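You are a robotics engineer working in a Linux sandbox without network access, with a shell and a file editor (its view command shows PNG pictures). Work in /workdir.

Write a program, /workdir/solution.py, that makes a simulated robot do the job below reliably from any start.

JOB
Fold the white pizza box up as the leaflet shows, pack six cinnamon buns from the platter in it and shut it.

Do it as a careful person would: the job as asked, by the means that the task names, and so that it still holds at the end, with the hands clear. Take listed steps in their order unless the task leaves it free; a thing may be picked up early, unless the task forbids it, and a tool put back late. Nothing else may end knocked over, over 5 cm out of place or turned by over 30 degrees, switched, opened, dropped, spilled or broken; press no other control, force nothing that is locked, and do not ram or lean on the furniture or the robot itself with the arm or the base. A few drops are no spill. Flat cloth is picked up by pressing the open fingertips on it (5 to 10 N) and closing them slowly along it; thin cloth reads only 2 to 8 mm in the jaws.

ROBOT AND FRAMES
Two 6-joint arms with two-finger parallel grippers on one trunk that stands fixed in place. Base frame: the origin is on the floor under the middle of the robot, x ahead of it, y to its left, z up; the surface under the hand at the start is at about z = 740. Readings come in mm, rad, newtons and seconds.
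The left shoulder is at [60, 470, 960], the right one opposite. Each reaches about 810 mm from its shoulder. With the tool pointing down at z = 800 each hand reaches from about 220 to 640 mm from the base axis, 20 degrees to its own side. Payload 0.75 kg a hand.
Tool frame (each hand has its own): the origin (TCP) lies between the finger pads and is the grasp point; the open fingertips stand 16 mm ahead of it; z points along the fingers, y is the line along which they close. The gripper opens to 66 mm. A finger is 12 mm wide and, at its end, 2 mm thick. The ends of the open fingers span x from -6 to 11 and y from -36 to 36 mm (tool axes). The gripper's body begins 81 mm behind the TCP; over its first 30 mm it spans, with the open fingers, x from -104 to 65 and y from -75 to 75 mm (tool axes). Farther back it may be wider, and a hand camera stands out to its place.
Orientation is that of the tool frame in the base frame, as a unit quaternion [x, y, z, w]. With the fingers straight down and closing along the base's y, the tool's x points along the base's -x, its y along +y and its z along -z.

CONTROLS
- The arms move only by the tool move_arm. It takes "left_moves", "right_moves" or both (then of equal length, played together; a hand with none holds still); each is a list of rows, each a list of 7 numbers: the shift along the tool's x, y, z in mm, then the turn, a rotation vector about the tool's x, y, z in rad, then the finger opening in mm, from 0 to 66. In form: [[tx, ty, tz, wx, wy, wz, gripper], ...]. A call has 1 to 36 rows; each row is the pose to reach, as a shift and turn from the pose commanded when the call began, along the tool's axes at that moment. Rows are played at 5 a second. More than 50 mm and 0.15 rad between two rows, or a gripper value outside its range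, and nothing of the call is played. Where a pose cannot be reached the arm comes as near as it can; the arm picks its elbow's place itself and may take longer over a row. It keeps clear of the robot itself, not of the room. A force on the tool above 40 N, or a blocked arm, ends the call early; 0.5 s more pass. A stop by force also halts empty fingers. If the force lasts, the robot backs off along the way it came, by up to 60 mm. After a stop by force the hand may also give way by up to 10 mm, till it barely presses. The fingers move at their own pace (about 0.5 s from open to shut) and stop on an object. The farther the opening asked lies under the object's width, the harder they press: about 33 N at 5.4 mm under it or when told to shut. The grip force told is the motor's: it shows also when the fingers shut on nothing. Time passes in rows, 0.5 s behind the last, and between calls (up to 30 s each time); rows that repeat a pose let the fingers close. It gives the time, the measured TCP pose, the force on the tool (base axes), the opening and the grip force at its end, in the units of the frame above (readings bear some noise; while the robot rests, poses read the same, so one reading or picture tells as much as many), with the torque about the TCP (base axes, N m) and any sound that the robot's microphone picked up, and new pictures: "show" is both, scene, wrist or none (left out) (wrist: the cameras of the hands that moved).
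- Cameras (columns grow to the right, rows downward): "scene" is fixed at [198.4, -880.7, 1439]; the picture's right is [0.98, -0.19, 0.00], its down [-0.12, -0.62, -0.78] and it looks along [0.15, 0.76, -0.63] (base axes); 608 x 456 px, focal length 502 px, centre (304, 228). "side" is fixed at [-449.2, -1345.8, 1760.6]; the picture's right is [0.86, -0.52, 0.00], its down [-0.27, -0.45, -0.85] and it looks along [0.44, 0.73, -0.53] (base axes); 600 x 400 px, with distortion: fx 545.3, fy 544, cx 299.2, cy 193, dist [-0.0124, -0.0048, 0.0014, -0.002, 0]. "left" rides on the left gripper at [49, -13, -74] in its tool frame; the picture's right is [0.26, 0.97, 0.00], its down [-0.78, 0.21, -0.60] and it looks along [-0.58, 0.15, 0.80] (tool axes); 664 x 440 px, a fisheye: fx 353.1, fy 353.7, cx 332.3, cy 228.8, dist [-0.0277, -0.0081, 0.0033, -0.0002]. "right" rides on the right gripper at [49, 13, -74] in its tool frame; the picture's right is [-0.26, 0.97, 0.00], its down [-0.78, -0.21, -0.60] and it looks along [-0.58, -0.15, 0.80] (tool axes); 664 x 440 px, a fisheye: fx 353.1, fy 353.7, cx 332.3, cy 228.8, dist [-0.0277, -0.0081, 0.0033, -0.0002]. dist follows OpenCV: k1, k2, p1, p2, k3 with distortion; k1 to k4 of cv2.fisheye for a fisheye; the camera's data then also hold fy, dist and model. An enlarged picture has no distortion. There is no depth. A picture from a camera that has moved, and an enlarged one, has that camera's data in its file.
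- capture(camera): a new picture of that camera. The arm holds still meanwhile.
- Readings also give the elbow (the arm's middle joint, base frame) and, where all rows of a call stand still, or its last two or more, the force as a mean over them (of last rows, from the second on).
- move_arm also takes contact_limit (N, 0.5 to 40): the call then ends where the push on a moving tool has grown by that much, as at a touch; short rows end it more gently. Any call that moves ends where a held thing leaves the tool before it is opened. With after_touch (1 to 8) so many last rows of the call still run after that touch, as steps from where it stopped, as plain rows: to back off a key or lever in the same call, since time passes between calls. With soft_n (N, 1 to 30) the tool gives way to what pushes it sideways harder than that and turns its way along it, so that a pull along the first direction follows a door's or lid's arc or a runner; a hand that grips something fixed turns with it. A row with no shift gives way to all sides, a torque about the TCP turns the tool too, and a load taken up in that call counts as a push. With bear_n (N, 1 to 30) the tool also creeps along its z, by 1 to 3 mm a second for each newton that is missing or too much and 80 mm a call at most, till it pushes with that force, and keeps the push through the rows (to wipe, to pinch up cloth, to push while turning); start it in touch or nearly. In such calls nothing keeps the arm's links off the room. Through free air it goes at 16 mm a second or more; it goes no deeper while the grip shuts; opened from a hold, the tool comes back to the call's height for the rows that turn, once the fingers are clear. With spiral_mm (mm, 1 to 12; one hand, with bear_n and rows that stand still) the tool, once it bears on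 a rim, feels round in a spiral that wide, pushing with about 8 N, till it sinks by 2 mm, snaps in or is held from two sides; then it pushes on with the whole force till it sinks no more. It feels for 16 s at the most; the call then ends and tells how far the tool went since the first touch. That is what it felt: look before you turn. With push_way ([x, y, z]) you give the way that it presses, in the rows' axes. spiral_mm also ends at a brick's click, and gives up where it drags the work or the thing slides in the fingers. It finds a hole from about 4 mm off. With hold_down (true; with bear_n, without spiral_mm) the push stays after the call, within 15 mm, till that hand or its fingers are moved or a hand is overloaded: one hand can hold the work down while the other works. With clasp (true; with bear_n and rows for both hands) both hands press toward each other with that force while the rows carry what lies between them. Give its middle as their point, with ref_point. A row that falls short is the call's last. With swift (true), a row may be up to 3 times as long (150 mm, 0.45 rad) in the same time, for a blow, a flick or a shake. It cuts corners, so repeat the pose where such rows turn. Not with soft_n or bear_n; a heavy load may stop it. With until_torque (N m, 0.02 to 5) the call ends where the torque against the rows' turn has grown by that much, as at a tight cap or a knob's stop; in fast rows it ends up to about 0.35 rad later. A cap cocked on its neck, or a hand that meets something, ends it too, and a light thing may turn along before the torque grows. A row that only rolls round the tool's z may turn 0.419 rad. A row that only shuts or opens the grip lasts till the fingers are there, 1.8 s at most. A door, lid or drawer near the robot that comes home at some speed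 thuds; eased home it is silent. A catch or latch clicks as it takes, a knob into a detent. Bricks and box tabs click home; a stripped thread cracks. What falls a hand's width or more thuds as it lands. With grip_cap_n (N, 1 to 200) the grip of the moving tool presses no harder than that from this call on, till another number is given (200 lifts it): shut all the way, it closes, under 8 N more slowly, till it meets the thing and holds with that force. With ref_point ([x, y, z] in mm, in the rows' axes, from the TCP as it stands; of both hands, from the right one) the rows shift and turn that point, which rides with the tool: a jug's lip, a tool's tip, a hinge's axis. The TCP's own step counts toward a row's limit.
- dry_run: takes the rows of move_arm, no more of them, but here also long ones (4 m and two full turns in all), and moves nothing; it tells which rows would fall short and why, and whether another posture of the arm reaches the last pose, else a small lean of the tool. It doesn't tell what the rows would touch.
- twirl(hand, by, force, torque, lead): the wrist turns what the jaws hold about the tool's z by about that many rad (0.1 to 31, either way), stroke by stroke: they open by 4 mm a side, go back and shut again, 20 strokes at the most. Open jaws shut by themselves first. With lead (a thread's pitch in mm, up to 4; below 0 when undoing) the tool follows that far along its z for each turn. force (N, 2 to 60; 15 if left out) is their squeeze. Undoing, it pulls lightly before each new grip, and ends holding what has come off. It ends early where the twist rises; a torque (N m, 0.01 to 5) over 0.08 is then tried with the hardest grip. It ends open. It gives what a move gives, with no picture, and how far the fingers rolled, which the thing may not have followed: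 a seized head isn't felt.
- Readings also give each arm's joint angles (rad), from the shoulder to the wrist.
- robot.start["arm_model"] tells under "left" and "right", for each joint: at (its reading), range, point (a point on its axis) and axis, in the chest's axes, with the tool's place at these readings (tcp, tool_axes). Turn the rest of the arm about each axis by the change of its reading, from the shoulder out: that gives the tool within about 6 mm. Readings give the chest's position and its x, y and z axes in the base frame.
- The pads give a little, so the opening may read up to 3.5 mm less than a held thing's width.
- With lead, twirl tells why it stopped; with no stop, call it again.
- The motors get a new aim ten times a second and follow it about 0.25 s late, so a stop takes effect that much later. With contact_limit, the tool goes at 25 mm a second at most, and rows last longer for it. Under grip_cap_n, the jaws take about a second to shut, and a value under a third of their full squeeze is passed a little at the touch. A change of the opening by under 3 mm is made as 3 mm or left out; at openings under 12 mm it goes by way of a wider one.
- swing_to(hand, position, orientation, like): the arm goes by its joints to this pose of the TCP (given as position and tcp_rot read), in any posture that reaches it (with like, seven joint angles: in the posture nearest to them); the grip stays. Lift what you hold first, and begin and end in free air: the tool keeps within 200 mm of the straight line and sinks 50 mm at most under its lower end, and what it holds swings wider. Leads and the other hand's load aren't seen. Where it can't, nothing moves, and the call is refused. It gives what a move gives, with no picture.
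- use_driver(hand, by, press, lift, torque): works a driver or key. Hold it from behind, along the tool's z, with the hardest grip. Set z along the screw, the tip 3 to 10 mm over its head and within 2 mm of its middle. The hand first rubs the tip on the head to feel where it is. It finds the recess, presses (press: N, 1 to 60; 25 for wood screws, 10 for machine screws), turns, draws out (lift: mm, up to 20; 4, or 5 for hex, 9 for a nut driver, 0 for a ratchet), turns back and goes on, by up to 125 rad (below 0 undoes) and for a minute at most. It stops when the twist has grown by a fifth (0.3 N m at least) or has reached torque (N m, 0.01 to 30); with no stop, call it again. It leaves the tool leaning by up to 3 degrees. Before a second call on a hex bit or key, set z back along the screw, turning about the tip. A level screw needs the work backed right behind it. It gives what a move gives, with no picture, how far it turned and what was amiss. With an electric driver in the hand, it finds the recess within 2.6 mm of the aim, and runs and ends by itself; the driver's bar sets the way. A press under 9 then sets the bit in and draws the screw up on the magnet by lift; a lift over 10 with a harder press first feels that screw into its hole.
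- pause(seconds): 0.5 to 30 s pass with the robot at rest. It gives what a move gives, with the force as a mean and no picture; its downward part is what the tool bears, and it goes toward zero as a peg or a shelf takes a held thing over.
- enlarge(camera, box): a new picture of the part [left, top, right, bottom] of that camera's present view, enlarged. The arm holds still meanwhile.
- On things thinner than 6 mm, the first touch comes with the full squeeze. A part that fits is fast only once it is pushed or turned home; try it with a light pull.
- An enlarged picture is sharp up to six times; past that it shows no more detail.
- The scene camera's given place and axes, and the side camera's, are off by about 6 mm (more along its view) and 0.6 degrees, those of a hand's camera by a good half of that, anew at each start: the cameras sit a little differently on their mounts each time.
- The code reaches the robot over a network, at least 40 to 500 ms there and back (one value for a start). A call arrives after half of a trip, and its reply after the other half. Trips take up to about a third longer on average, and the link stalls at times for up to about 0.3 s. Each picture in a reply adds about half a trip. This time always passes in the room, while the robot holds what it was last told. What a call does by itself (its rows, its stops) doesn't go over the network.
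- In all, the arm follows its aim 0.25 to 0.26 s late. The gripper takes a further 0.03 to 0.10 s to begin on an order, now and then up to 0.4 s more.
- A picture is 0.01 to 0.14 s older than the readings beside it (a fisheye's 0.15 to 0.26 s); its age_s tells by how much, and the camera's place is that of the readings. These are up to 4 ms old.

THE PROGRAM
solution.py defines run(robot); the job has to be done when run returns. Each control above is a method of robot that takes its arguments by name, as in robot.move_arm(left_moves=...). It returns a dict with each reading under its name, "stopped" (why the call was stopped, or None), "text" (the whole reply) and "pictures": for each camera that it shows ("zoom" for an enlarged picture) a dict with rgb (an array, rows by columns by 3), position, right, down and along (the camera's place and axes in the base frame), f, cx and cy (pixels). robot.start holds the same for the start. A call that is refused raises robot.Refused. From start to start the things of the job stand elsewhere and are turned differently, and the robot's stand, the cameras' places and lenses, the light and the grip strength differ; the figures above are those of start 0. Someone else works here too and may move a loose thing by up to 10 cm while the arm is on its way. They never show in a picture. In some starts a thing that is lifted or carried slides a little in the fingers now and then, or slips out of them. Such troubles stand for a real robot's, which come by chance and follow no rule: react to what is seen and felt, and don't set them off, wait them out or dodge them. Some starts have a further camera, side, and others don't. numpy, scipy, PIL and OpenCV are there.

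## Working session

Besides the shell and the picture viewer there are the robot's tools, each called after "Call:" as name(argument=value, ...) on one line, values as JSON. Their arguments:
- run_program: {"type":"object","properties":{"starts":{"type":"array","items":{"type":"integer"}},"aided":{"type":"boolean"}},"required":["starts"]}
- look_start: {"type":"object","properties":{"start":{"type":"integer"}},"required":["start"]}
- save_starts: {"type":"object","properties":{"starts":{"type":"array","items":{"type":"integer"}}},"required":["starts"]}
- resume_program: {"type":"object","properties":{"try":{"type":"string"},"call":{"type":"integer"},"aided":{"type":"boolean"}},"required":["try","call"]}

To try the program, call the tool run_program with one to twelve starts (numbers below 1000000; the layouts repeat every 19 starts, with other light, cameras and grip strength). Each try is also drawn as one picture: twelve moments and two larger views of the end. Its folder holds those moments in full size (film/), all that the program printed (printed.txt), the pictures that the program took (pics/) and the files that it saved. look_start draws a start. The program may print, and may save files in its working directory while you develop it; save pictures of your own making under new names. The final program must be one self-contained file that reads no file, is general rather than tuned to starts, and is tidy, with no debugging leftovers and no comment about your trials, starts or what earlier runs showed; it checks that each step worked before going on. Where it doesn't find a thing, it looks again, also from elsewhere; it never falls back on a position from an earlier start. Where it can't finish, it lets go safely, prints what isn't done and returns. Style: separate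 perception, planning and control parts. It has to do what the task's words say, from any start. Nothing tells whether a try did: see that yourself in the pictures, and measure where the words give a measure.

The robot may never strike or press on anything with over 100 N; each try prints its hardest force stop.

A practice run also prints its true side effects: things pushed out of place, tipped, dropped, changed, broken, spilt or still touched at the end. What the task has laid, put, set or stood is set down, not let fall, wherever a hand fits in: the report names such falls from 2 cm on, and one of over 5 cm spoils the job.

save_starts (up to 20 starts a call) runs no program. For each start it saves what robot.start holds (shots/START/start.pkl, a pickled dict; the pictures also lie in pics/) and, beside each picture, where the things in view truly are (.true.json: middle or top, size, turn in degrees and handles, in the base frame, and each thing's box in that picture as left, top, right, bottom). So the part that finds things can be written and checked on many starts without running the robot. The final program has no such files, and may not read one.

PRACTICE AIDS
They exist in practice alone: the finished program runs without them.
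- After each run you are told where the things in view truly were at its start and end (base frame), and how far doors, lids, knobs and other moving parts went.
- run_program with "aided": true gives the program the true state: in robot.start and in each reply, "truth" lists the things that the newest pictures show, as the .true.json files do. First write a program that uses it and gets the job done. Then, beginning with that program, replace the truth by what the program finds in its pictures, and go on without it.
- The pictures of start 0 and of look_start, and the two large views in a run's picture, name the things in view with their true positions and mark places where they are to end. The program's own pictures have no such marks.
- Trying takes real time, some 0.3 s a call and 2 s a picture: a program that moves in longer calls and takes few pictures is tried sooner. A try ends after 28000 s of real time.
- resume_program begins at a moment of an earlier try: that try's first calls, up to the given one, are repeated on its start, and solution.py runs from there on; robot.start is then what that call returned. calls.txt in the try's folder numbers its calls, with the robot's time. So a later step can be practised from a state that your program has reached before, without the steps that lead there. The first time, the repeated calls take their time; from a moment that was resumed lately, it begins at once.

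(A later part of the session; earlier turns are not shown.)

Call:
run_program(starts=[203,204,205,206,207,211,212,213,214,215,216,217], aided=true)

```text
start 203: the program ran to its end; ended at 2035 s after 1308 calls; force stops 3, the hardest at 50 N; side effects: none; picture: runs/110_start203/film.png
truly, at the start (base frame, mm): white pizza box middle [374.0, -221.0, 741.0], turned -180.0 degrees; cinnamon bun middle [458.0, 181.0, 762.0], turned -6.0 degrees; white pizza box inside top [374.0, -223.0, 743.0], turned -180.0 degrees; cinnamon bun middle [288.0, 195.0, 762.0], turned 86.0 degrees; cinnamon bun middle [366.0, 104.0, 762.0], turned -73.0 degrees; cinnamon bun middle [451.0, 98.0, 762.0], turned 61.0 degrees; cinnamon bun middle [281.0, 111.0, 762.0], turned 153.0 degrees; cinnamon bun middle [373.0, 188.0, 762.0], turned -140.0 degrees; white pizza box front wall middle [374.0, -108.0, 741.0], turned to -0.0 degrees (shut 90.0, open 0.0); white pizza box wall top middle [374.0, -78.0, 741.0], turned to -0.0 degrees (shut 90.0, open 0.0); platter middle [370.0, 146.0, 745.0], turned -94.0 degrees; white pizza box inner wall middle [374.0, -49.0, 741.0], turned to -0.0 degrees (shut 90.0, open 0.0); white pizza box right front ear middle [246.0, -109.0, 741.0], turned to -0.0 degrees (shut 90.0, open 0.0); white pizza box right side middle [246.0, -221.0, 741.0], turned to 0.0 degrees (shut 90.0, open 0.0); white pizza box left front ear middle [502.0, -109.0, 741.0], turned to -0.0 degrees (shut 90.0, open 0.0); white pizza box left side middle [503.0, -221.0, 741.0], turned to 0.0 degrees (shut 90.0, open 0.0)
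truly, at the end (base frame, mm): white pizza box middle [307.0, -84.0, 741.0], turned -178.0 degrees; cinnamon bun middle [370.0, -125.0, 755.0], turned 137.0 degrees; white pizza box inside top [307.0, -85.0, 743.0], turned -178.0 degrees; cinnamon bun middle [248.0, -127.0, 755.0], turned 121.0 degrees; cinnamon bun middle [306.0, -120.0, 755.0], turned -88.0 degrees; cinnamon bun middle [361.0, -56.0, 755.0], turned -43.0 degrees; cinnamon bun middle [244.0, -56.0, 755.0], turned -74.0 degrees; cinnamon bun middle [305.0, -59.0, 755.0], turned 60.0 degrees; platter middle [370.0, 146.0, 745.0], turned -94.0 degrees; white pizza box wall top middle [304.0, 0.0, 795.0], turned to 81.8 degrees (shut 90.0, open 0.0); white pizza box front wall middle [304.0, 3.0, 768.0], turned to 89.5 degrees (shut 90.0, open 0.0); white pizza box left front ear middle [377.0, 2.0, 768.0], turned to 89.6 degrees (shut 90.0, open 0.0); white pizza box inner wall middle [304.0, -4.0, 769.0], turned to 97.3 degrees (shut 90.0, open 0.0); white pizza box lid flap middle [305.0, -8.0, 771.0], turned to 89.4 degrees (shut 90.0, open 0.0); white pizza box right front ear middle [232.0, -3.0, 768.0], turned to 89.6 degrees (shut 90.0, open 0.0); white pizza box lid middle [307.0, -89.0, 794.0], turned to 90.7 degrees (shut 90.0, open 0.0)
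truly, parts that move: white pizza box front wall turns from 90 (shut) to 0 (open) degrees: -0 at the start, -0.1 to 93.7 on the way, 89.5 at the end; white pizza box wall top turns from 90 (shut) to 0 (open) degrees: -0 at the start, -0.7 to 83.4 on the way, 81.8 at the end; white pizza box inner wall turns from 90 (shut) to 0 (open) degrees: -0 at the start, -0 to 153.5 on the way, 97.3 at the end; white pizza box right front ear turns from 90 (shut) to 0 (open) degrees: -0 at the start, -15.7 to 103.9 on the way, 89.6 at the end; white pizza box right side turns from 90 (shut) to 0 (open) degrees: 0 at the start, 0 to 141.8 on the way, 88.9 at the end; white pizza box left front ear turns from 90 (shut) to 0 (open) degrees: -0 at the start, -11.4 to 103.7 on the way, 89.6 at the end; white pizza box left side turns from 90 (shut) to 0 (open) degrees: 0 at the start, 0 to 139.9 on the way, 89 at the end; white pizza box back wall turns from 90 (shut) to 0 (open) degrees: -0 at the start, -0.2 to 90.5 on the way, 89.6 at the end

start 204: the program ran to its end; ended at 1794 s after 1097 calls; force stops 2, the hardest at 40 N; side effects: none; picture: runs/110_start204/film.png
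truly, at the start (base frame, mm): white pizza box middle [373.0, -169.0, 741.0], turned 176.0 degrees; cinnamon bun middle [266.0, 77.0, 762.0], turned 173.0 degrees; white pizza box inside top [372.0, -170.0, 743.0], turned 176.0 degrees; cinnamon bun middle [429.0, 124.0, 762.0], turned 81.0 degrees; cinnamon bun middle [347.0, 100.0, 762.0], turned -53.0 degrees; cinnamon bun middle [324.0, 181.0, 762.0], turned -120.0 degrees; cinnamon bun middle [405.0, 205.0, 762.0], turned 14.0 degrees; cinnamon bun middle [242.0, 157.0, 762.0], turned 106.0 degrees; white pizza box front wall middle [380.0, -56.0, 741.0], turned to -0.0 degrees (shut 90.0, open 0.0); white pizza box wall top middle [382.0, -26.0, 741.0], turned to -0.0 degrees (shut 90.0, open 0.0); white pizza box inner wall middle [384.0, 3.0, 741.0], turned to -0.0 degrees (shut 90.0, open 0.0); white pizza box right front ear middle [252.0, -48.0, 741.0], turned to -0.0 degrees (shut 90.0, open 0.0); white pizza box right side middle [245.0, -160.0, 741.0], turned to 0.0 degrees (shut 90.0, open 0.0); white pizza box left front ear middle [508.0, -65.0, 741.0], turned to -0.0 degrees (shut 90.0, open 0.0); white pizza box left side middle [500.0, -177.0, 741.0], turned to 0.0 degrees (shut 90.0, open 0.0); platter middle [335.0, 141.0, 745.0], turned -74.0 degrees
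truly, at the end (base frame, mm): white pizza box middle [316.0, -89.0, 741.0], turned -179.0 degrees; cinnamon bun middle [266.0, 77.0, 762.0], turned 173.0 degrees; white pizza box inside top [316.0, -91.0, 743.0], turned -179.0 degrees; cinnamon bun middle [429.0, 124.0, 762.0], turned 81.0 degrees; cinnamon bun middle [347.0, 100.0, 762.0], turned -53.0 degrees; cinnamon bun middle [324.0, 181.0, 762.0], turned -120.0 degrees; cinnamon bun middle [405.0, 205.0, 762.0], turned 14.0 degrees; cinnamon bun middle [242.0, 157.0, 762.0], turned 106.0 degrees; platter middle [335.0, 141.0, 745.0], turned -74.0 degrees; white pizza box right front ear middle [242.0, -7.0, 768.0], turned to 89.6 degrees (shut 90.0, open 0.0); white pizza box front wall middle [315.0, -3.0, 768.0], turned to 89.5 degrees (shut 90.0, open 0.0); white pizza box wall top middle [315.0, -6.0, 795.0], turned to 81.6 degrees (shut 90.0, open 0.0); white pizza box inner wall middle [315.0, -10.0, 769.0], turned to 97.6 degrees (shut 90.0, open 0.0); white pizza box left front ear middle [387.0, -5.0, 769.0], turned to 89.6 degrees (shut 90.0, open 0.0); white pizza box lid flap middle [319.0, -384.0, 846.0], turned to 42.7 degrees (shut 90.0, open 0.0); white pizza box right side middle [214.0, -91.0, 768.0], turned to 89.0 degrees (shut 90.0, open 0.0)
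truly, parts that move: white pizza box front wall turns from 90 (shut) to 0 (open) degrees: -0 at the start, -0.1 to 92.6 on the way, 89.5 at the end; white pizza box wall top turns from 90 (shut) to 0 (open) degrees: -0 at the start, -0.9 to 83.1 on the way, 81.6 at the end; white pizza box inner wall turns from 90 (shut) to 0 (open) degrees: -0 at the start, -0 to 153.2 on the way, 97.6 at the end; white pizza box right front ear turns from 90 (shut) to 0 (open) degrees: -0 at the start, -19.5 to 99.7 on the way, 89.6 at the end; white pizza box right side turns from 90 (shut) to 0 (open) degrees: 0 at the start, 0 to 142.9 on the way, 89 at the end; white pizza box left front ear turns from 90 (shut) to 0 (open) degrees: -0 at the start, -10.2 to 102.3 on the way, 89.6 at the end; white pizza box left side turns from 90 (shut) to 0 (open) degrees: 0 at the start, 0 to 138.4 on the way, 88.9 at the end; white pizza box back wall turns from 90 (shut) to 0 (open) degrees: -0 at the start, -0.3 to 24 on the way, 24 at the end

start 205: the program ran to its end; ended at 1886 s after 1200 calls; force stops 3, the hardest at 40 N; side effects: none; picture: runs/110_start205/film.png
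truly, at the start (base frame, mm): white pizza box middle [472.0, -254.0, 741.0], turned 180.0 degrees; cinnamon bun middle [544.0, 149.0, 762.0], turned 7.0 degrees; white pizza box inside top [472.0, -255.0, 743.0], turned 180.0 degrees; cinnamon bun middle [460.0, 136.0, 762.0], turned -127.0 degrees; cinnamon bun middle [376.0, 123.0, 762.0], turned 99.0 degrees; cinnamon bun middle [473.0, 53.0, 762.0], turned -60.0 degrees; cinnamon bun middle [389.0, 40.0, 762.0], turned 166.0 degrees; cinnamon bun middle [557.0, 66.0, 762.0], turned 74.0 degrees; white pizza box right front ear middle [345.0, -141.0, 741.0], turned to -0.0 degrees (shut 90.0, open 0.0); white pizza box right side middle [344.0, -253.0, 741.0], turned to 0.0 degrees (shut 90.0, open 0.0); white pizza box front wall middle [473.0, -140.0, 741.0], turned to -0.0 degrees (shut 90.0, open 0.0); white pizza box wall top middle [473.0, -111.0, 741.0], turned to -0.0 degrees (shut 90.0, open 0.0); white pizza box inner wall middle [473.0, -81.0, 741.0], turned to -0.0 degrees (shut 90.0, open 0.0); platter middle [466.0, 94.0, 745.0], turned -81.0 degrees; white pizza box right back ear middle [344.0, -366.0, 741.0], turned to 0.0 degrees (shut 90.0, open 0.0); white pizza box back wall middle [472.0, -367.0, 741.0], turned to -0.0 degrees (shut 90.0, open 0.0)
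truly, at the end (base frame, mm): white pizza box middle [322.0, -84.0, 741.0], turned -179.0 degrees; cinnamon bun middle [384.0, -124.0, 755.0], turned 134.0 degrees; white pizza box inside top [322.0, -86.0, 743.0], turned -179.0 degrees; cinnamon bun middle [260.0, -125.0, 755.0], turned 157.0 degrees; cinnamon bun middle [319.0, -123.0, 755.0], turned 174.0 degrees; cinnamon bun middle [379.0, -53.0, 755.0], turned -20.0 degrees; cinnamon bun middle [261.0, -58.0, 755.0], turned -133.0 degrees; cinnamon bun middle [318.0, -59.0, 755.0], turned 68.0 degrees; white pizza box lid flap middle [324.0, -150.0, 958.0], turned to 23.1 degrees (shut 90.0, open 0.0); white pizza box lid middle [324.0, -184.0, 861.0], turned to 54.0 degrees (shut 90.0, open 0.0); white pizza box wall top middle [320.0, 0.0, 795.0], turned to 79.5 degrees (shut 90.0, open 0.0); white pizza box left lid wing middle [422.0, -161.0, 860.0], turned to 86.7 degrees (shut 90.0, open 0.0); white pizza box right lid wing middle [227.0, -165.0, 860.0], turned to 88.9 degrees (shut 90.0, open 0.0); white pizza box inner wall middle [320.0, -4.0, 770.0], turned to 99.6 degrees (shut 90.0, open 0.0); white pizza box front wall middle [320.0, 3.0, 768.0], turned to 89.6 degrees (shut 90.0, open 0.0); white pizza box left front ear middle [393.0, 1.0, 769.0], turned to 89.6 degrees (shut 90.0, open 0.0)
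truly, parts that move: white pizza box right front ear turns from 90 (shut) to 0 (open) degrees: -0 at the start, -9.3 to 104.9 on the way, 89.6 at the end; white pizza box right side turns from 90 (shut) to 0 (open) degrees: 0 at the start, 0 to 139.3 on the way, 89 at the end; white pizza box front wall turns from 90 (shut) to 0 (open) degrees: -0 at the start, -0.1 to 94.1 on the way, 89.6 at the end; white pizza box wall top turns from 90 (shut) to 0 (open) degrees: -0 at the start, -1 to 81.6 on the way, 79.5 at the end; white pizza box inner wall turns from 90 (shut) to 0 (open) degrees: -0 at the start, -0 to 152 on the way, 99.6 at the end; white pizza box right back ear turns from 90 (shut) to 0 (open) degrees: 0 at the start, -9.2 to 90.1 on the way, 90 at the end; white pizza box back wall turns from 90 (shut) to 0 (open) degrees: -0 at the start, -0.1 to 91 on the way, 90.6 at the end; white pizza box left side turns from 90 (shut) to 0 (open) degrees: 0 at the start, 0 to 139.4 on the way, 89 at the end

start 206: the program ran to its end; ended at 1934 s after 1237 calls; force stops 2, the hardest at 44 N; side effects: none; picture: runs/110_start206/film.png
truly, at the start (base frame, mm): white pizza box middle [428.0, -155.0, 741.0], turned -165.0 degrees; cinnamon bun middle [543.0, 98.0, 762.0], turned 61.0 degrees; white pizza box inside top [428.0, -157.0, 743.0], turned -165.0 degrees; cinnamon bun middle [549.0, 182.0, 762.0], turned -6.0 degrees; cinnamon bun middle [379.0, 193.0, 762.0], turned 86.0 degrees; cinnamon bun middle [464.0, 188.0, 762.0], turned -140.0 degrees; cinnamon bun middle [403.0, -67.0, 755.0], turned 157.0 degrees; cinnamon bun middle [459.0, 104.0, 762.0], turned -73.0 degrees; white pizza box right side middle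 [304.0, -189.0, 741.0], turned to 0.0 degrees (shut 90.0, open 0.0); white pizza box right front ear middle [275.0, -80.0, 741.0], turned to 0.0 degrees (shut 90.0, open 0.0); white pizza box front wall middle [399.0, -46.0, 741.0], turned to 0.0 degrees (shut 90.0, open 0.0); white pizza box wall top middle [391.0, -17.0, 741.0], turned to 0.0 degrees (shut 90.0, open 0.0); white pizza box right back ear middle [333.0, -297.0, 741.0], turned to 0.0 degrees (shut 90.0, open 0.0); white pizza box inner wall middle [383.0, 11.0, 741.0], turned to -0.0 degrees (shut 90.0, open 0.0); white pizza box back wall middle [457.0, -265.0, 741.0], turned to -0.0 degrees (shut 90.0, open 0.0); white pizza box left side middle [552.0, -122.0, 741.0], turned to 0.0 degrees (shut 90.0, open 0.0)
truly, at the end (base frame, mm): white pizza box middle [330.0, -57.0, 741.0], turned 178.0 degrees; cinnamon bun middle [267.0, -100.0, 755.0], turned 94.0 degrees; white pizza box inside top [330.0, -58.0, 743.0], turned 178.0 degrees; cinnamon bun middle [389.0, -103.0, 755.0], turned 108.0 degrees; cinnamon bun middle [326.0, -100.0, 755.0], turned -137.0 degrees; cinnamon bun middle [385.0, -35.0, 755.0], turned -77.0 degrees; cinnamon bun middle [271.0, -32.0, 755.0], turned -97.0 degrees; cinnamon bun middle [328.0, -32.0, 755.0], turned 53.0 degrees; white pizza box lid flap middle [327.0, -139.0, 963.0], turned to -6.4 degrees (shut 90.0, open 0.0); white pizza box lid middle [326.0, -160.0, 861.0], turned to 53.6 degrees (shut 90.0, open 0.0); white pizza box wall top middle [332.0, 27.0, 795.0], turned to 82.5 degrees (shut 90.0, open 0.0); white pizza box left lid wing middle [424.0, -142.0, 860.0], turned to 89.0 degrees (shut 90.0, open 0.0); white pizza box right lid wing middle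 [230.0, -136.0, 860.0], turned to 89.3 degrees (shut 90.0, open 0.0); white pizza box inner wall middle [332.0, 23.0, 769.0], turned to 96.7 degrees (shut 90.0, open 0.0); white pizza box front wall middle [332.0, 30.0, 768.0], turned to 89.5 degrees (shut 90.0, open 0.0); white pizza box right front ear middle [260.0, 29.0, 768.0], turned to 89.6 degrees (shut 90.0, open 0.0)
truly, parts that move: white pizza box right side turns from 90 (shut) to 0 (open) degrees: 0 at the start, 0 to 145.8 on the way, 89.2 at the end; white pizza box right front ear turns from 90 (shut) to 0 (open) degrees: 0 at the start, -27.3 to 95.6 on the way, 89.6 at the end; white pizza box front wall turns from 90 (shut) to 0 (open) degrees: 0 at the start, -0.1 to 91.1 on the way, 89.5 at the end; white pizza box wall top turns from 90 (shut) to 0 (open) degrees: 0 at the start, -0.3 to 83.9 on the way, 82.5 at the end; white pizza box right back ear turns from 90 (shut) to 0 (open) degrees: 0 at the start, -27.5 to 90.2 on the way, 89.4 at the end; white pizza box inner wall turns from 90 (shut) to 0 (open) degrees: -0 at the start, -0 to 152.8 on the way, 96.7 at the end; white pizza box back wall turns from 90 (shut) to 0 (open) degrees: -0 at the start, -0.6 to 90.5 on the way, 90.5 at the end; white pizza box left side turns from 90 (shut) to 0 (open) degrees: 0 at the start, 0 to 143 on the way, 89.2 at the end

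start 207: the program ran to its end; ended at 1770 s after 1155 calls; force stops 2, the hardest at 43 N; side effects: none; picture: runs/110_start207/film.png
truly, at the start (base frame, mm): white pizza box middle [399.0, -274.0, 741.0], turned 145.0 degrees; cinnamon bun middle [320.0, 142.0, 762.0], turned 90.0 degrees; white pizza box inside top [398.0, -275.0, 743.0], turned 145.0 degrees; cinnamon bun middle [320.0, 58.0, 762.0], turned 157.0 degrees; cinnamon bun middle [490.0, 142.0, 762.0], turned -2.0 degrees; cinnamon bun middle [405.0, 58.0, 762.0], turned -69.0 degrees; cinnamon bun middle [490.0, 58.0, 762.0], turned 65.0 degrees; cinnamon bun middle [405.0, 142.0, 762.0], turned -136.0 degrees; white pizza box right front ear middle [358.0, -109.0, 741.0], turned to -0.0 degrees (shut 90.0, open 0.0); white pizza box right side middle [294.0, -201.0, 741.0], turned to 0.0 degrees (shut 90.0, open 0.0); platter middle [405.0, 100.0, 745.0], turned -90.0 degrees; white pizza box right back ear middle [230.0, -294.0, 741.0], turned to 0.0 degrees (shut 90.0, open 0.0); white pizza box front wall middle [463.0, -181.0, 741.0], turned to -0.0 degrees (shut 90.0, open 0.0); white pizza box wall top middle [480.0, -156.0, 741.0], turned to -0.0 degrees (shut 90.0, open 0.0); white pizza box inner wall middle [497.0, -132.0, 741.0], turned to -0.0 degrees (shut 90.0, open 0.0); white pizza box back wall middle [335.0, -367.0, 741.0], turned to -0.0 degrees (shut 90.0, open 0.0)
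truly, at the end (base frame, mm): white pizza box middle [319.0, -100.0, 741.0], turned -173.0 degrees; cinnamon bun middle [384.0, -136.0, 755.0], turned 142.0 degrees; white pizza box inside top [320.0, -101.0, 743.0], turned -173.0 degrees; cinnamon bun middle [264.0, -141.0, 755.0], turned -172.0 degrees; cinnamon bun middle [320.0, -137.0, 755.0], turned -154.0 degrees; cinnamon bun middle [369.0, -66.0, 755.0], turned -73.0 degrees; cinnamon bun middle [253.0, -80.0, 755.0], turned -75.0 degrees; cinnamon bun middle [306.0, -75.0, 755.0], turned 68.0 degrees; platter middle [405.0, 100.0, 745.0], turned -90.0 degrees; white pizza box wall top middle [309.0, -17.0, 795.0], turned to 81.9 degrees (shut 90.0, open 0.0); white pizza box left front ear middle [381.0, -8.0, 768.0], turned to 89.6 degrees (shut 90.0, open 0.0); white pizza box front wall middle [308.0, -14.0, 768.0], turned to 89.5 degrees (shut 90.0, open 0.0); white pizza box inner wall middle [309.0, -21.0, 769.0], turned to 97.2 degrees (shut 90.0, open 0.0); white pizza box lid flap middle [310.0, -25.0, 770.0], turned to 86.5 degrees (shut 90.0, open 0.0); white pizza box right front ear middle [237.0, -26.0, 768.0], turned to 89.6 degrees (shut 90.0, open 0.0); white pizza box lid middle [320.0, -107.0, 793.0], turned to 93.3 degrees (shut 90.0, open 0.0)
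truly, parts that move: white pizza box right front ear turns from 90 (shut) to 0 (open) degrees: -0 at the start, -18.9 to 95.6 on the way, 89.6 at the end; white pizza box right side turns from 90 (shut) to 0 (open) degrees: 0 at the start, 0 to 142.3 on the way, 88.8 at the end; white pizza box right back ear turns from 90 (shut) to 0 (open) degrees: 0 at the start, -19.1 to 90 on the way, 89.3 at the end; white pizza box front wall turns from 90 (shut) to 0 (open) degrees: -0 at the start, -0.1 to 91.6 on the way, 89.5 at the end; white pizza box wall top turns from 90 (shut) to 0 (open) degrees: -0 at the start, -0.4 to 83.5 on the way, 81.9 at the end; white pizza box inner wall turns from 90 (shut) to 0 (open) degrees: -0 at the start, -0 to 152.3 on the way, 97.2 at the end; white pizza box back wall turns from 90 (shut) to 0 (open) degrees: -0 at the start, -0.2 to 90.5 on the way, 87.7 at the end; white pizza box left side turns from 90 (shut) to 0 (open) degrees: 0 at the start, 0 to 144.7 on the way, 88.9 at the end

start 211: the program ran to its end; ended at 1976 s after 1188 calls; force stops 3, the hardest at 41 N; side effects: none; picture: runs/110_start211/film.png
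truly, at the start (base frame, mm): white pizza box middle [433.0, -126.0, 741.0], turned 178.0 degrees; cinnamon bun middle [472.0, 235.0, 762.0], turned -147.0 degrees; white pizza box inside top [433.0, -128.0, 743.0], turned 178.0 degrees; cinnamon bun middle [456.0, 152.0, 762.0], turned -80.0 degrees; cinnamon bun middle [372.0, 168.0, 762.0], turned 146.0 degrees; cinnamon bun middle [539.0, 137.0, 762.0], turned 54.0 degrees; cinnamon bun middle [555.0, 219.0, 762.0], turned -13.0 degrees; cinnamon bun middle [388.0, 251.0, 762.0], turned 79.0 degrees; white pizza box right side middle [305.0, -122.0, 741.0], turned to 0.0 degrees (shut 90.0, open 0.0); white pizza box right front ear middle [308.0, -10.0, 741.0], turned to -0.0 degrees (shut 90.0, open 0.0); white pizza box front wall middle [436.0, -13.0, 741.0], turned to -0.0 degrees (shut 90.0, open 0.0); white pizza box wall top middle [437.0, 17.0, 741.0], turned to -0.0 degrees (shut 90.0, open 0.0); white pizza box right back ear middle [301.0, -235.0, 741.0], turned to 0.0 degrees (shut 90.0, open 0.0); white pizza box inner wall middle [438.0, 46.0, 741.0], turned to -0.0 degrees (shut 90.0, open 0.0); white pizza box back wall middle [429.0, -240.0, 741.0], turned to -0.0 degrees (shut 90.0, open 0.0); platter middle [464.0, 194.0, 745.0], turned -101.0 degrees
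truly, at the end (base frame, mm): white pizza box middle [325.0, -71.0, 741.0], turned -163.0 degrees; cinnamon bun middle [393.0, -94.0, 755.0], turned 128.0 degrees; white pizza box inside top [325.0, -73.0, 743.0], turned -163.0 degrees; cinnamon bun middle [278.0, -125.0, 755.0], turned 119.0 degrees; cinnamon bun middle [334.0, -110.0, 755.0], turned -114.0 degrees; cinnamon bun middle [368.0, -30.0, 755.0], turned -70.0 degrees; cinnamon bun middle [262.0, -65.0, 755.0], turned -91.0 degrees; cinnamon bun middle [312.0, -53.0, 755.0], turned 61.0 degrees; white pizza box lid flap middle [344.0, -135.0, 958.0], turned to 22.5 degrees (shut 90.0, open 0.0); white pizza box lid middle [354.0, -167.0, 861.0], turned to 54.2 degrees (shut 90.0, open 0.0); white pizza box wall top middle [301.0, 9.0, 795.0], turned to 87.5 degrees (shut 90.0, open 0.0); white pizza box left lid wing middle [441.0, -119.0, 860.0], turned to 88.5 degrees (shut 90.0, open 0.0); white pizza box right lid wing middle [254.0, -175.0, 860.0], turned to 88.4 degrees (shut 90.0, open 0.0); white pizza box inner wall middle [302.0, 5.0, 769.0], turned to 91.7 degrees (shut 90.0, open 0.0); white pizza box front wall middle [300.0, 12.0, 768.0], turned to 89.5 degrees (shut 90.0, open 0.0); white pizza box left front ear middle [370.0, 30.0, 768.0], turned to 89.6 degrees (shut 90.0, open 0.0)
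truly, parts that move: white pizza box right side turns from 90 (shut) to 0 (open) degrees: 0 at the start, 0 to 138.8 on the way, 89.2 at the end; white pizza box right front ear turns from 90 (shut) to 0 (open) degrees: -0 at the start, -9.7 to 107.9 on the way, 89.6 at the end; white pizza box front wall turns from 90 (shut) to 0 (open) degrees: -0 at the start, -0.1 to 94.5 on the way, 89.5 at the end; white pizza box wall top turns from 90 (shut) to 0 (open) degrees: -0 at the start, -0.8 to 89.1 on the way, 87.5 at the end; white pizza box right back ear turns from 90 (shut) to 0 (open) degrees: 0 at the start, -9.7 to 90 on the way, 89.6 at the end; white pizza box inner wall turns from 90 (shut) to 0 (open) degrees: -0 at the start, -0 to 152.3 on the way, 91.7 at the end; white pizza box back wall turns from 90 (shut) to 0 (open) degrees: -0 at the start, -0.4 to 91.1 on the way, 50.3 at the end; white pizza box left side turns from 90 (shut) to 0 (open) degrees: 0 at the start, 0 to 143 on the way, 89.2 at the end

start 212: the program ran to its end; ended at 1660 s after 1095 calls; force stops 3, the hardest at 44 N; side effects: none; picture: runs/110_start212/film.png
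truly, at the start (base frame, mm): white pizza box middle [350.0, -173.0, 741.0], turned 168.0 degrees; cinnamon bun middle [358.0, 104.0, 762.0], turned -65.0 degrees; white pizza box inside top [350.0, -174.0, 743.0], turned 168.0 degrees; cinnamon bun middle [273.0, 98.0, 762.0], turned 161.0 degrees; cinnamon bun middle [437.0, 194.0, 762.0], turned 2.0 degrees; cinnamon bun middle [367.0, -80.0, 755.0], turned -19.0 degrees; cinnamon bun middle [443.0, 110.0, 762.0], turned 69.0 degrees; cinnamon bun middle [353.0, 188.0, 762.0], turned -132.0 degrees; white pizza box front wall middle [374.0, -62.0, 741.0], turned to -0.0 degrees (shut 90.0, open 0.0); white pizza box wall top middle [380.0, -33.0, 741.0], turned to 0.0 degrees (shut 90.0, open 0.0); white pizza box inner wall middle [387.0, -4.0, 741.0], turned to -0.0 degrees (shut 90.0, open 0.0); white pizza box right front ear middle [249.0, -36.0, 741.0], turned to 0.0 degrees (shut 90.0, open 0.0); white pizza box right side middle [225.0, -146.0, 741.0], turned to 0.0 degrees (shut 90.0, open 0.0); platter middle [355.0, 146.0, 745.0], turned -86.0 degrees; white pizza box left front ear middle [499.0, -90.0, 741.0], turned to 0.0 degrees (shut 90.0, open 0.0); white pizza box left side middle [475.0, -200.0, 741.0], turned to 0.0 degrees (shut 90.0, open 0.0)
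truly, at the end (base frame, mm): white pizza box middle [312.0, -89.0, 741.0], turned -175.0 degrees; cinnamon bun middle [374.0, -125.0, 755.0], turned -14.0 degrees; white pizza box inside top [312.0, -91.0, 743.0], turned -175.0 degrees; cinnamon bun middle [253.0, -131.0, 755.0], turned -158.0 degrees; cinnamon bun middle [247.0, -69.0, 755.0], turned -99.0 degrees; platter middle [355.0, 146.0, 745.0], turned -86.0 degrees; white pizza box wall top middle [305.0, -6.0, 795.0], turned to 82.0 degrees (shut 90.0, open 0.0); white pizza box left front ear middle [377.0, 0.0, 768.0], turned to 89.6 degrees (shut 90.0, open 0.0); white pizza box front wall middle [305.0, -3.0, 768.0], turned to 89.5 degrees (shut 90.0, open 0.0); white pizza box lid flap middle [306.0, -14.0, 774.0], turned to 88.2 degrees (shut 90.0, open 0.0); white pizza box inner wall middle [305.0, -10.0, 769.0], turned to 97.1 degrees (shut 90.0, open 0.0); white pizza box right front ear middle [233.0, -12.0, 768.0], turned to 89.6 degrees (shut 90.0, open 0.0); white pizza box lid middle [312.0, -96.0, 795.0], turned to 91.5 degrees (shut 90.0, open 0.0); white pizza box left lid wing middle [409.0, -85.0, 775.0], turned to 89.7 degrees (shut 90.0, open 0.0); white pizza box left side middle [413.0, -81.0, 768.0], turned to 89.2 degrees (shut 90.0, open 0.0); white pizza box right lid wing middle [217.0, -100.0, 775.0], turned to 94.4 degrees (shut 90.0, open 0.0)
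truly, parts that move: white pizza box front wall turns from 90 (shut) to 0 (open) degrees: -0 at the start, -0.1 to 93.7 on the way, 89.5 at the end; white pizza box wall top turns from 90 (shut) to 0 (open) degrees: 0 at the start, -0.2 to 83.5 on the way, 82 at the end; white pizza box inner wall turns from 90 (shut) to 0 (open) degrees: -0 at the start, -0 to 153.3 on the way, 97.1 at the end; white pizza box right front ear turns from 90 (shut) to 0 (open) degrees: 0 at the start, -15.7 to 105.6 on the way, 89.6 at the end; white pizza box right side turns from 90 (shut) to 0 (open) degrees: 0 at the start, 0 to 141.4 on the way, 88.9 at the end; white pizza box left front ear turns from 90 (shut) to 0 (open) degrees: 0 at the start, -19 to 117.1 on the way, 89.6 at the end; white pizza box left side turns from 90 (shut) to 0 (open) degrees: 0 at the start, 0 to 142.6 on the way, 89.2 at the end; white pizza box back wall turns from 90 (shut) to 0 (open) degrees: -0 at the start, -0.2 to 90.5 on the way, 87.9 at the end

start 213: the program ran to its end; ended at 1737 s after 1033 calls; force stops 4, the hardest at 40 N; side effects: none; picture: runs/110_start213/film.png
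truly, at the start (base frame, mm): white pizza box middle [439.0, -230.0, 741.0], turned 171.0 degrees; cinnamon bun middle [339.0, 69.0, 762.0], turned 147.0 degrees; white pizza box inside top [439.0, -231.0, 743.0], turned 171.0 degrees; cinnamon bun middle [437.0, 137.0, 762.0], turned -146.0 degrees; cinnamon bun middle [422.0, 54.0, 762.0], turned -79.0 degrees; cinnamon bun middle [506.0, 39.0, 762.0], turned 55.0 degrees; cinnamon bun middle [520.0, 122.0, 762.0], turned -12.0 degrees; cinnamon bun middle [353.0, 151.0, 762.0], turned 80.0 degrees; platter middle [430.0, 95.0, 745.0], turned -100.0 degrees; white pizza box right side middle [312.0, -209.0, 741.0], turned to 0.0 degrees (shut 90.0, open 0.0); white pizza box right front ear middle [330.0, -98.0, 741.0], turned to -0.0 degrees (shut 90.0, open 0.0); white pizza box front wall middle [457.0, -118.0, 741.0], turned to -0.0 degrees (shut 90.0, open 0.0); white pizza box inner wall middle [466.0, -59.0, 741.0], turned to -0.0 degrees (shut 90.0, open 0.0); white pizza box right back ear middle [295.0, -320.0, 741.0], turned to 0.0 degrees (shut 90.0, open 0.0); white pizza box back wall middle [421.0, -341.0, 741.0], turned to -0.0 degrees (shut 90.0, open 0.0); white pizza box wall top middle [462.0, -88.0, 741.0], turned to -0.0 degrees (shut 90.0, open 0.0)
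truly, at the end (base frame, mm): white pizza box middle [317.0, -85.0, 741.0], turned -179.0 degrees; cinnamon bun middle [374.0, -125.0, 755.0], turned 114.0 degrees; white pizza box inside top [317.0, -87.0, 743.0], turned -179.0 degrees; cinnamon bun middle [257.0, -122.0, 755.0], turned 98.0 degrees; cinnamon bun middle [316.0, -122.0, 755.0], turned -133.0 degrees; cinnamon bun middle [372.0, -59.0, 755.0], turned -73.0 degrees; cinnamon bun middle [255.0, -58.0, 755.0], turned -94.0 degrees; cinnamon bun middle [313.0, -60.0, 755.0], turned 56.0 degrees; white pizza box wall top middle [315.0, -2.0, 795.0], turned to 83.4 degrees (shut 90.0, open 0.0); platter middle [430.0, 95.0, 745.0], turned -100.0 degrees; white pizza box front wall middle [315.0, 1.0, 768.0], turned to 89.5 degrees (shut 90.0, open 0.0); white pizza box left front ear middle [387.0, -1.0, 768.0], turned to 89.6 degrees (shut 90.0, open 0.0); white pizza box lid flap middle [315.0, -10.0, 772.0], turned to 89.2 degrees (shut 90.0, open 0.0); white pizza box inner wall middle [315.0, -6.0, 769.0], turned to 95.8 degrees (shut 90.0, open 0.0); white pizza box right front ear middle [242.0, -4.0, 768.0], turned to 89.6 degrees (shut 90.0, open 0.0); white pizza box lid middle [317.0, -91.0, 794.0], turned to 90.8 degrees (shut 90.0, open 0.0)
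truly, parts that move: white pizza box right side turns from 90 (shut) to 0 (open) degrees: 0 at the start, 0 to 140.7 on the way, 88.9 at the end; white pizza box right front ear turns from 90 (shut) to 0 (open) degrees: -0 at the start, -12.6 to 101.7 on the way, 89.6 at the end; white pizza box front wall turns from 90 (shut) to 0 (open) degrees: -0 at the start, -0.1 to 93.1 on the way, 89.5 at the end; white pizza box inner wall turns from 90 (shut) to 0 (open) degrees: -0 at the start, -0 to 152 on the way, 95.8 at the end; white pizza box right back ear turns from 90 (shut) to 0 (open) degrees: 0 at the start, -12.6 to 90 on the way, 89.5 at the end; white pizza box back wall turns from 90 (shut) to 0 (open) degrees: -0 at the start, -0.1 to 90.5 on the way, 89.2 at the end; white pizza box wall top turns from 90 (shut) to 0 (open) degrees: -0 at the start, -0.3 to 84.6 on the way, 83.4 at the end; white pizza box left side turns from 90 (shut) to 0 (open) degrees: 0 at the start, 0 to 143.2 on the way, 89 at the end

start 214: the program ran to its end; ended at 1767 s after 1054 calls; force stops 2, the hardest at 42 N; side effects: none; picture: runs/110_start214/film.png
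truly, at the start (base frame, mm): white pizza box middle [394.0, -260.0, 741.0], turned 158.0 degrees; cinnamon bun middle [428.0, 146.0, 762.0], turned 2.0 degrees; white pizza box inside top [394.0, -261.0, 743.0], turned 158.0 degrees; cinnamon bun middle [258.0, 133.0, 762.0], turned 94.0 degrees; cinnamon bun middle [265.0, 49.0, 762.0], turned 161.0 degrees; cinnamon bun middle [343.0, 140.0, 762.0], turned -132.0 degrees; cinnamon bun middle [434.0, 62.0, 762.0], turned 69.0 degrees; cinnamon bun middle [349.0, 56.0, 762.0], turned -65.0 degrees; platter middle [346.0, 98.0, 745.0], turned -86.0 degrees; white pizza box right front ear middle [317.0, -108.0, 741.0], turned to -0.0 degrees (shut 90.0, open 0.0); white pizza box wall top middle [447.0, -127.0, 741.0], turned to -0.0 degrees (shut 90.0, open 0.0); white pizza box front wall middle [436.0, -154.0, 741.0], turned to -0.0 degrees (shut 90.0, open 0.0); white pizza box inner wall middle [458.0, -99.0, 741.0], turned to -0.0 degrees (shut 90.0, open 0.0); white pizza box right side middle [275.0, -212.0, 741.0], turned to 0.0 degrees (shut 90.0, open 0.0); white pizza box right back ear middle [234.0, -317.0, 741.0], turned to 0.0 degrees (shut 90.0, open 0.0); white pizza box left front ear middle [555.0, -202.0, 741.0], turned to -0.0 degrees (shut 90.0, open 0.0)
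truly, at the end (base frame, mm): white pizza box middle [310.0, -89.0, 741.0], turned -173.0 degrees; cinnamon bun middle [373.0, -124.0, 755.0], turned -167.0 degrees; white pizza box inside top [310.0, -91.0, 743.0], turned -173.0 degrees; cinnamon bun middle [257.0, -133.0, 755.0], turned -165.0 degrees; cinnamon bun middle [312.0, -127.0, 755.0], turned -143.0 degrees; cinnamon bun middle [359.0, -54.0, 755.0], turned 21.0 degrees; cinnamon bun middle [247.0, -70.0, 755.0], turned -122.0 degrees; cinnamon bun middle [295.0, -60.0, 755.0], turned 79.0 degrees; platter middle [346.0, 98.0, 745.0], turned -86.0 degrees; white pizza box wall top middle [299.0, -6.0, 795.0], turned to 85.9 degrees (shut 90.0, open 0.0); white pizza box left front ear middle [371.0, 3.0, 768.0], turned to 89.6 degrees (shut 90.0, open 0.0); white pizza box front wall middle [298.0, -3.0, 768.0], turned to 89.5 degrees (shut 90.0, open 0.0); white pizza box inner wall middle [299.0, -10.0, 769.0], turned to 93.3 degrees (shut 90.0, open 0.0); white pizza box lid flap middle [300.0, -15.0, 772.0], turned to 87.3 degrees (shut 90.0, open 0.0); white pizza box right front ear middle [227.0, -16.0, 768.0], turned to 89.6 degrees (shut 90.0, open 0.0); white pizza box lid middle [310.0, -96.0, 794.0], turned to 92.4 degrees (shut 90.0, open 0.0)
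truly, parts that move: white pizza box right front ear turns from 90 (shut) to 0 (open) degrees: -0 at the start, -20 to 99.3 on the way, 89.6 at the end; white pizza box wall top turns from 90 (shut) to 0 (open) degrees: -0 at the start, -0.6 to 87.2 on the way, 85.9 at the end; white pizza box front wall turns from 90 (shut) to 0 (open) degrees: -0 at the start, -0.1 to 92.5 on the way, 89.5 at the end; white pizza box inner wall turns from 90 (shut) to 0 (open) degrees: -0 at the start, -0 to 150.4 on the way, 93.3 at the end; white pizza box right side turns from 90 (shut) to 0 (open) degrees: 0 at the start, 0 to 142.8 on the way, 89.1 at the end; white pizza box right back ear turns from 90 (shut) to 0 (open) degrees: 0 at the start, -20.2 to 90 on the way, 89.4 at the end; white pizza box left front ear turns from 90 (shut) to 0 (open) degrees: -0 at the start, -22.8 to 99.1 on the way, 89.6 at the end; white pizza box back wall turns from 90 (shut) to 0 (open) degrees: -0 at the start, -0.3 to 90.5 on the way, 87.6 at the end

start 215: the program ran to its end; ended at 1606 s after 1049 calls; force stops 4, the hardest at 40 N; side effects: none; picture: runs/110_start215/film.png
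truly, at the start (base frame, mm): white pizza box middle [343.0, -222.0, 741.0], turned -175.0 degrees; cinnamon bun middle [255.0, 184.0, 762.0], turned 93.0 degrees; white pizza box inside top [343.0, -223.0, 743.0], turned -175.0 degrees; cinnamon bun middle [339.0, 189.0, 762.0], turned -133.0 degrees; cinnamon bun middle [424.0, 193.0, 762.0], turned 1.0 degrees; cinnamon bun middle [259.0, 101.0, 762.0], turned 160.0 degrees; cinnamon bun middle [429.0, 109.0, 762.0], turned 68.0 degrees; cinnamon bun middle [344.0, 105.0, 762.0], turned -66.0 degrees; platter middle [342.0, 147.0, 745.0], turned -87.0 degrees; white pizza box inner wall middle [328.0, -50.0, 741.0], turned to -0.0 degrees (shut 90.0, open 0.0); white pizza box wall top middle [330.0, -79.0, 741.0], turned to -0.0 degrees (shut 90.0, open 0.0); white pizza box front wall middle [333.0, -109.0, 741.0], turned to -0.0 degrees (shut 90.0, open 0.0); white pizza box right front ear middle [206.0, -121.0, 741.0], turned to -0.0 degrees (shut 90.0, open 0.0); white pizza box left front ear middle [461.0, -98.0, 741.0], turned to -0.0 degrees (shut 90.0, open 0.0); white pizza box right side middle [216.0, -233.0, 741.0], turned to 0.0 degrees (shut 90.0, open 0.0); white pizza box left side middle [471.0, -210.0, 741.0], turned to 0.0 degrees (shut 90.0, open 0.0)
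truly, at the end (base frame, mm): white pizza box middle [328.0, -81.0, 741.0], turned -171.0 degrees; cinnamon bun middle [392.0, -108.0, 755.0], turned -172.0 degrees; white pizza box inside top [328.0, -83.0, 743.0], turned -171.0 degrees; cinnamon bun middle [276.0, -129.0, 755.0], turned -154.0 degrees; cinnamon bun middle [339.0, -121.0, 755.0], turned -100.0 degrees; cinnamon bun middle [266.0, -67.0, 755.0], turned -95.0 degrees; cinnamon bun middle [317.0, -50.0, 755.0], turned 75.0 degrees; platter middle [342.0, 147.0, 745.0], turned -87.0 degrees; white pizza box wall top middle [316.0, 1.0, 795.0], turned to 82.0 degrees (shut 90.0, open 0.0); white pizza box left front ear middle [387.0, 12.0, 768.0], turned to 89.6 degrees (shut 90.0, open 0.0); white pizza box front wall middle [315.0, 5.0, 768.0], turned to 89.5 degrees (shut 90.0, open 0.0); white pizza box inner wall middle [316.0, -2.0, 769.0], turned to 97.1 degrees (shut 90.0, open 0.0); white pizza box lid flap middle [317.0, -7.0, 771.0], turned to 87.0 degrees (shut 90.0, open 0.0); white pizza box lid middle [329.0, -88.0, 794.0], turned to 92.7 degrees (shut 90.0, open 0.0); white pizza box left lid wing middle [424.0, -71.0, 773.0], turned to 92.6 degrees (shut 90.0, open 0.0); white pizza box left side middle [429.0, -66.0, 768.0], turned to 89.3 degrees (shut 90.0, open 0.0)
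truly, parts that move: white pizza box inner wall turns from 90 (shut) to 0 (open) degrees: -0 at the start, -0 to 153.4 on the way, 97.1 at the end; white pizza box wall top turns from 90 (shut) to 0 (open) degrees: -0 at the start, -0.8 to 83.5 on the way, 82 at the end; white pizza box front wall turns from 90 (shut) to 0 (open) degrees: -0 at the start, -0.1 to 92.8 on the way, 89.5 at the end; white pizza box right front ear turns from 90 (shut) to 0 (open) degrees: -0 at the start, -8.5 to 101 on the way, 89.6 at the end; white pizza box left front ear turns from 90 (shut) to 0 (open) degrees: -0 at the start, -18.1 to 100.3 on the way, 89.6 at the end; white pizza box right side turns from 90 (shut) to 0 (open) degrees: 0 at the start, 0 to 138.8 on the way, 89 at the end; white pizza box left side turns from 90 (shut) to 0 (open) degrees: 0 at the start, 0 to 142 on the way, 89.3 at the end; white pizza box back wall turns from 90 (shut) to 0 (open) degrees: -0 at the start, -0.4 to 90.5 on the way, 87.6 at the end

start 216: the program ran to its end; ended at 1734 s after 1078 calls; force stops 4, the hardest at 58 N; side effects: none; picture: runs/110_start216/film.png
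truly, at the start (base frame, mm): white pizza box middle [452.0, -199.0, 741.0], turned -175.0 degrees; cinnamon bun middle [405.0, 58.0, 762.0], turned -69.0 degrees; white pizza box inside top [452.0, -200.0, 743.0], turned -175.0 degrees; cinnamon bun middle [320.0, 142.0, 762.0], turned 90.0 degrees; cinnamon bun middle [490.0, 142.0, 762.0], turned -2.0 degrees; cinnamon bun middle [320.0, 58.0, 762.0], turned 157.0 degrees; cinnamon bun middle [435.0, -109.0, 755.0], turned -32.0 degrees; cinnamon bun middle [405.0, 142.0, 762.0], turned -136.0 degrees; platter middle [405.0, 100.0, 745.0], turned -90.0 degrees; white pizza box inner wall middle [437.0, -27.0, 741.0], turned to -0.0 degrees (shut 90.0, open 0.0); white pizza box wall top middle [440.0, -56.0, 741.0], turned to 0.0 degrees (shut 90.0, open 0.0); white pizza box right side middle [324.0, -210.0, 741.0], turned to 0.0 degrees (shut 90.0, open 0.0); white pizza box right front ear middle [315.0, -98.0, 741.0], turned to 0.0 degrees (shut 90.0, open 0.0); white pizza box front wall middle [442.0, -86.0, 741.0], turned to 0.0 degrees (shut 90.0, open 0.0); white pizza box right back ear middle [334.0, -322.0, 741.0], turned to 0.0 degrees (shut 90.0, open 0.0); white pizza box back wall middle [462.0, -312.0, 741.0], turned to -0.0 degrees (shut 90.0, open 0.0)
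truly, at the end (base frame, mm): white pizza box middle [319.0, -92.0, 741.0], turned -174.0 degrees; cinnamon bun middle [313.0, -64.0, 755.0], turned -62.0 degrees; white pizza box inside top [319.0, -94.0, 743.0], turned -174.0 degrees; cinnamon bun middle [382.0, -125.0, 755.0], turned 139.0 degrees; cinnamon bun middle [264.0, -139.0, 755.0], turned -177.0 degrees; cinnamon bun middle [323.0, -128.0, 755.0], turned -155.0 degrees; cinnamon bun middle [372.0, -59.0, 755.0], turned -74.0 degrees; cinnamon bun middle [258.0, -75.0, 755.0], turned -79.0 degrees; platter middle [405.0, 100.0, 745.0], turned -90.0 degrees; white pizza box wall top middle [311.0, -9.0, 795.0], turned to 81.9 degrees (shut 90.0, open 0.0); white pizza box left front ear middle [383.0, -2.0, 768.0], turned to 89.6 degrees (shut 90.0, open 0.0); white pizza box front wall middle [310.0, -6.0, 768.0], turned to 89.5 degrees (shut 90.0, open 0.0); white pizza box lid flap middle [312.0, -18.0, 774.0], turned to 87.7 degrees (shut 90.0, open 0.0); white pizza box inner wall middle [311.0, -13.0, 769.0], turned to 97.3 degrees (shut 90.0, open 0.0); white pizza box right front ear middle [239.0, -17.0, 768.0], turned to 89.6 degrees (shut 90.0, open 0.0); white pizza box lid middle [320.0, -100.0, 795.0], turned to 92.0 degrees (shut 90.0, open 0.0)
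truly, parts that move: white pizza box inner wall turns from 90 (shut) to 0 (open) degrees: -0 at the start, -0 to 153.7 on the way, 97.3 at the end; white pizza box wall top turns from 90 (shut) to 0 (open) degrees: 0 at the start, -0.7 to 83.5 on the way, 81.9 at the end; white pizza box right side turns from 90 (shut) to 0 (open) degrees: 0 at the start, 0 to 142 on the way, 88.9 at the end; white pizza box right front ear turns from 90 (shut) to 0 (open) degrees: 0 at the start, -14.3 to 99.5 on the way, 89.6 at the end; white pizza box front wall turns from 90 (shut) to 0 (open) degrees: 0 at the start, -0.1 to 92.6 on the way, 89.5 at the end; white pizza box right back ear turns from 90 (shut) to 0 (open) degrees: 0 at the start, -14.5 to 90 on the way, 89.5 at the end; white pizza box back wall turns from 90 (shut) to 0 (open) degrees: -0 at the start, -0.3 to 90.5 on the way, 87.6 at the end; white pizza box left side turns from 90 (shut) to 0 (open) degrees: 0 at the start, 0 to 144.5 on the way, 89 at the end

start 217: the program ran to its end; ended at 1667 s after 1024 calls; force stops 2, the hardest at 40 N; side effects: none; picture: runs/110_start217/film.png
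truly, at the start (base frame, mm): white pizza box middle [447.0, -191.0, 741.0], turned 173.0 degrees; cinnamon bun middle [484.0, 141.0, 762.0], turned -148.0 degrees; white pizza box inside top [447.0, -193.0, 743.0], turned 173.0 degrees; cinnamon bun middle [551.0, 41.0, 762.0], turned 53.0 degrees; cinnamon bun middle [384.0, 76.0, 762.0], turned 145.0 degrees; cinnamon bun middle [401.0, 158.0, 762.0], turned 78.0 degrees; cinnamon bun middle [467.0, 59.0, 762.0], turned -81.0 degrees; cinnamon bun middle [568.0, 124.0, 762.0], turned -14.0 degrees; white pizza box right side middle [320.0, -175.0, 741.0], turned to 0.0 degrees (shut 90.0, open 0.0); white pizza box front wall middle [461.0, -79.0, 741.0], turned to -0.0 degrees (shut 90.0, open 0.0); white pizza box right front ear middle [334.0, -63.0, 741.0], turned to -0.0 degrees (shut 90.0, open 0.0); white pizza box wall top middle [465.0, -49.0, 741.0], turned to -0.0 degrees (shut 90.0, open 0.0); white pizza box inner wall middle [469.0, -20.0, 741.0], turned to -0.0 degrees (shut 90.0, open 0.0); white pizza box back wall middle [433.0, -304.0, 741.0], turned to -0.0 degrees (shut 90.0, open 0.0); white pizza box right back ear middle [306.0, -287.0, 741.0], turned to 0.0 degrees (shut 90.0, open 0.0); white pizza box left side middle [574.0, -207.0, 741.0], turned to 0.0 degrees (shut 90.0, open 0.0)
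truly, at the end (base frame, mm): white pizza box middle [315.0, -85.0, 741.0], turned -175.0 degrees; cinnamon bun middle [377.0, -119.0, 755.0], turned 108.0 degrees; white pizza box inside top [315.0, -87.0, 743.0], turned -175.0 degrees; cinnamon bun middle [264.0, -130.0, 755.0], turned 96.0 degrees; cinnamon bun middle [322.0, -126.0, 755.0], turned -150.0 degrees; cinnamon bun middle [369.0, -56.0, 755.0], turned -75.0 degrees; cinnamon bun middle [255.0, -65.0, 755.0], turned -94.0 degrees; cinnamon bun middle [312.0, -59.0, 755.0], turned 50.0 degrees; white pizza box wall top middle [308.0, -2.0, 795.0], turned to 80.8 degrees (shut 90.0, open 0.0); white pizza box left front ear middle [380.0, 4.0, 768.0], turned to 89.6 degrees (shut 90.0, open 0.0); white pizza box front wall middle [308.0, 1.0, 768.0], turned to 89.5 degrees (shut 90.0, open 0.0); platter middle [476.0, 100.0, 745.0], turned -102.0 degrees; white pizza box lid flap middle [309.0, -10.0, 773.0], turned to 89.1 degrees (shut 90.0, open 0.0); white pizza box inner wall middle [308.0, -6.0, 770.0], turned to 98.3 degrees (shut 90.0, open 0.0); white pizza box right front ear middle [236.0, -8.0, 768.0], turned to 89.6 degrees (shut 90.0, open 0.0); white pizza box lid middle [315.0, -91.0, 795.0], turned to 90.8 degrees (shut 90.0, open 0.0)
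truly, parts that move: white pizza box right side turns from 90 (shut) to 0 (open) degrees: 0 at the start, 0 to 141.5 on the way, 88.9 at the end; white pizza box front wall turns from 90 (shut) to 0 (open) degrees: -0 at the start, -0.1 to 92.5 on the way, 89.5 at the end; white pizza box right front ear turns from 90 (shut) to 0 (open) degrees: -0 at the start, -13.9 to 99.2 on the way, 89.6 at the end; white pizza box wall top turns from 90 (shut) to 0 (open) degrees: -0 at the start, -0.7 to 82.4 on the way, 80.8 at the end; white pizza box inner wall turns from 90 (shut) to 0 (open) degrees: -0 at the start, -0 to 153.3 on the way, 98.3 at the end; white pizza box back wall turns from 90 (shut) to 0 (open) degrees: -0 at the start, -0.2 to 90.5 on the way, 88.8 at the end; white pizza box right back ear turns from 90 (shut) to 0 (open) degrees: 0 at the start, -13.8 to 90.5 on the way, 89.6 at the end; white pizza box left side turns from 90 (shut) to 0 (open) degrees: 0 at the start, 0 to 144.8 on the way, 88.9 at the end
```

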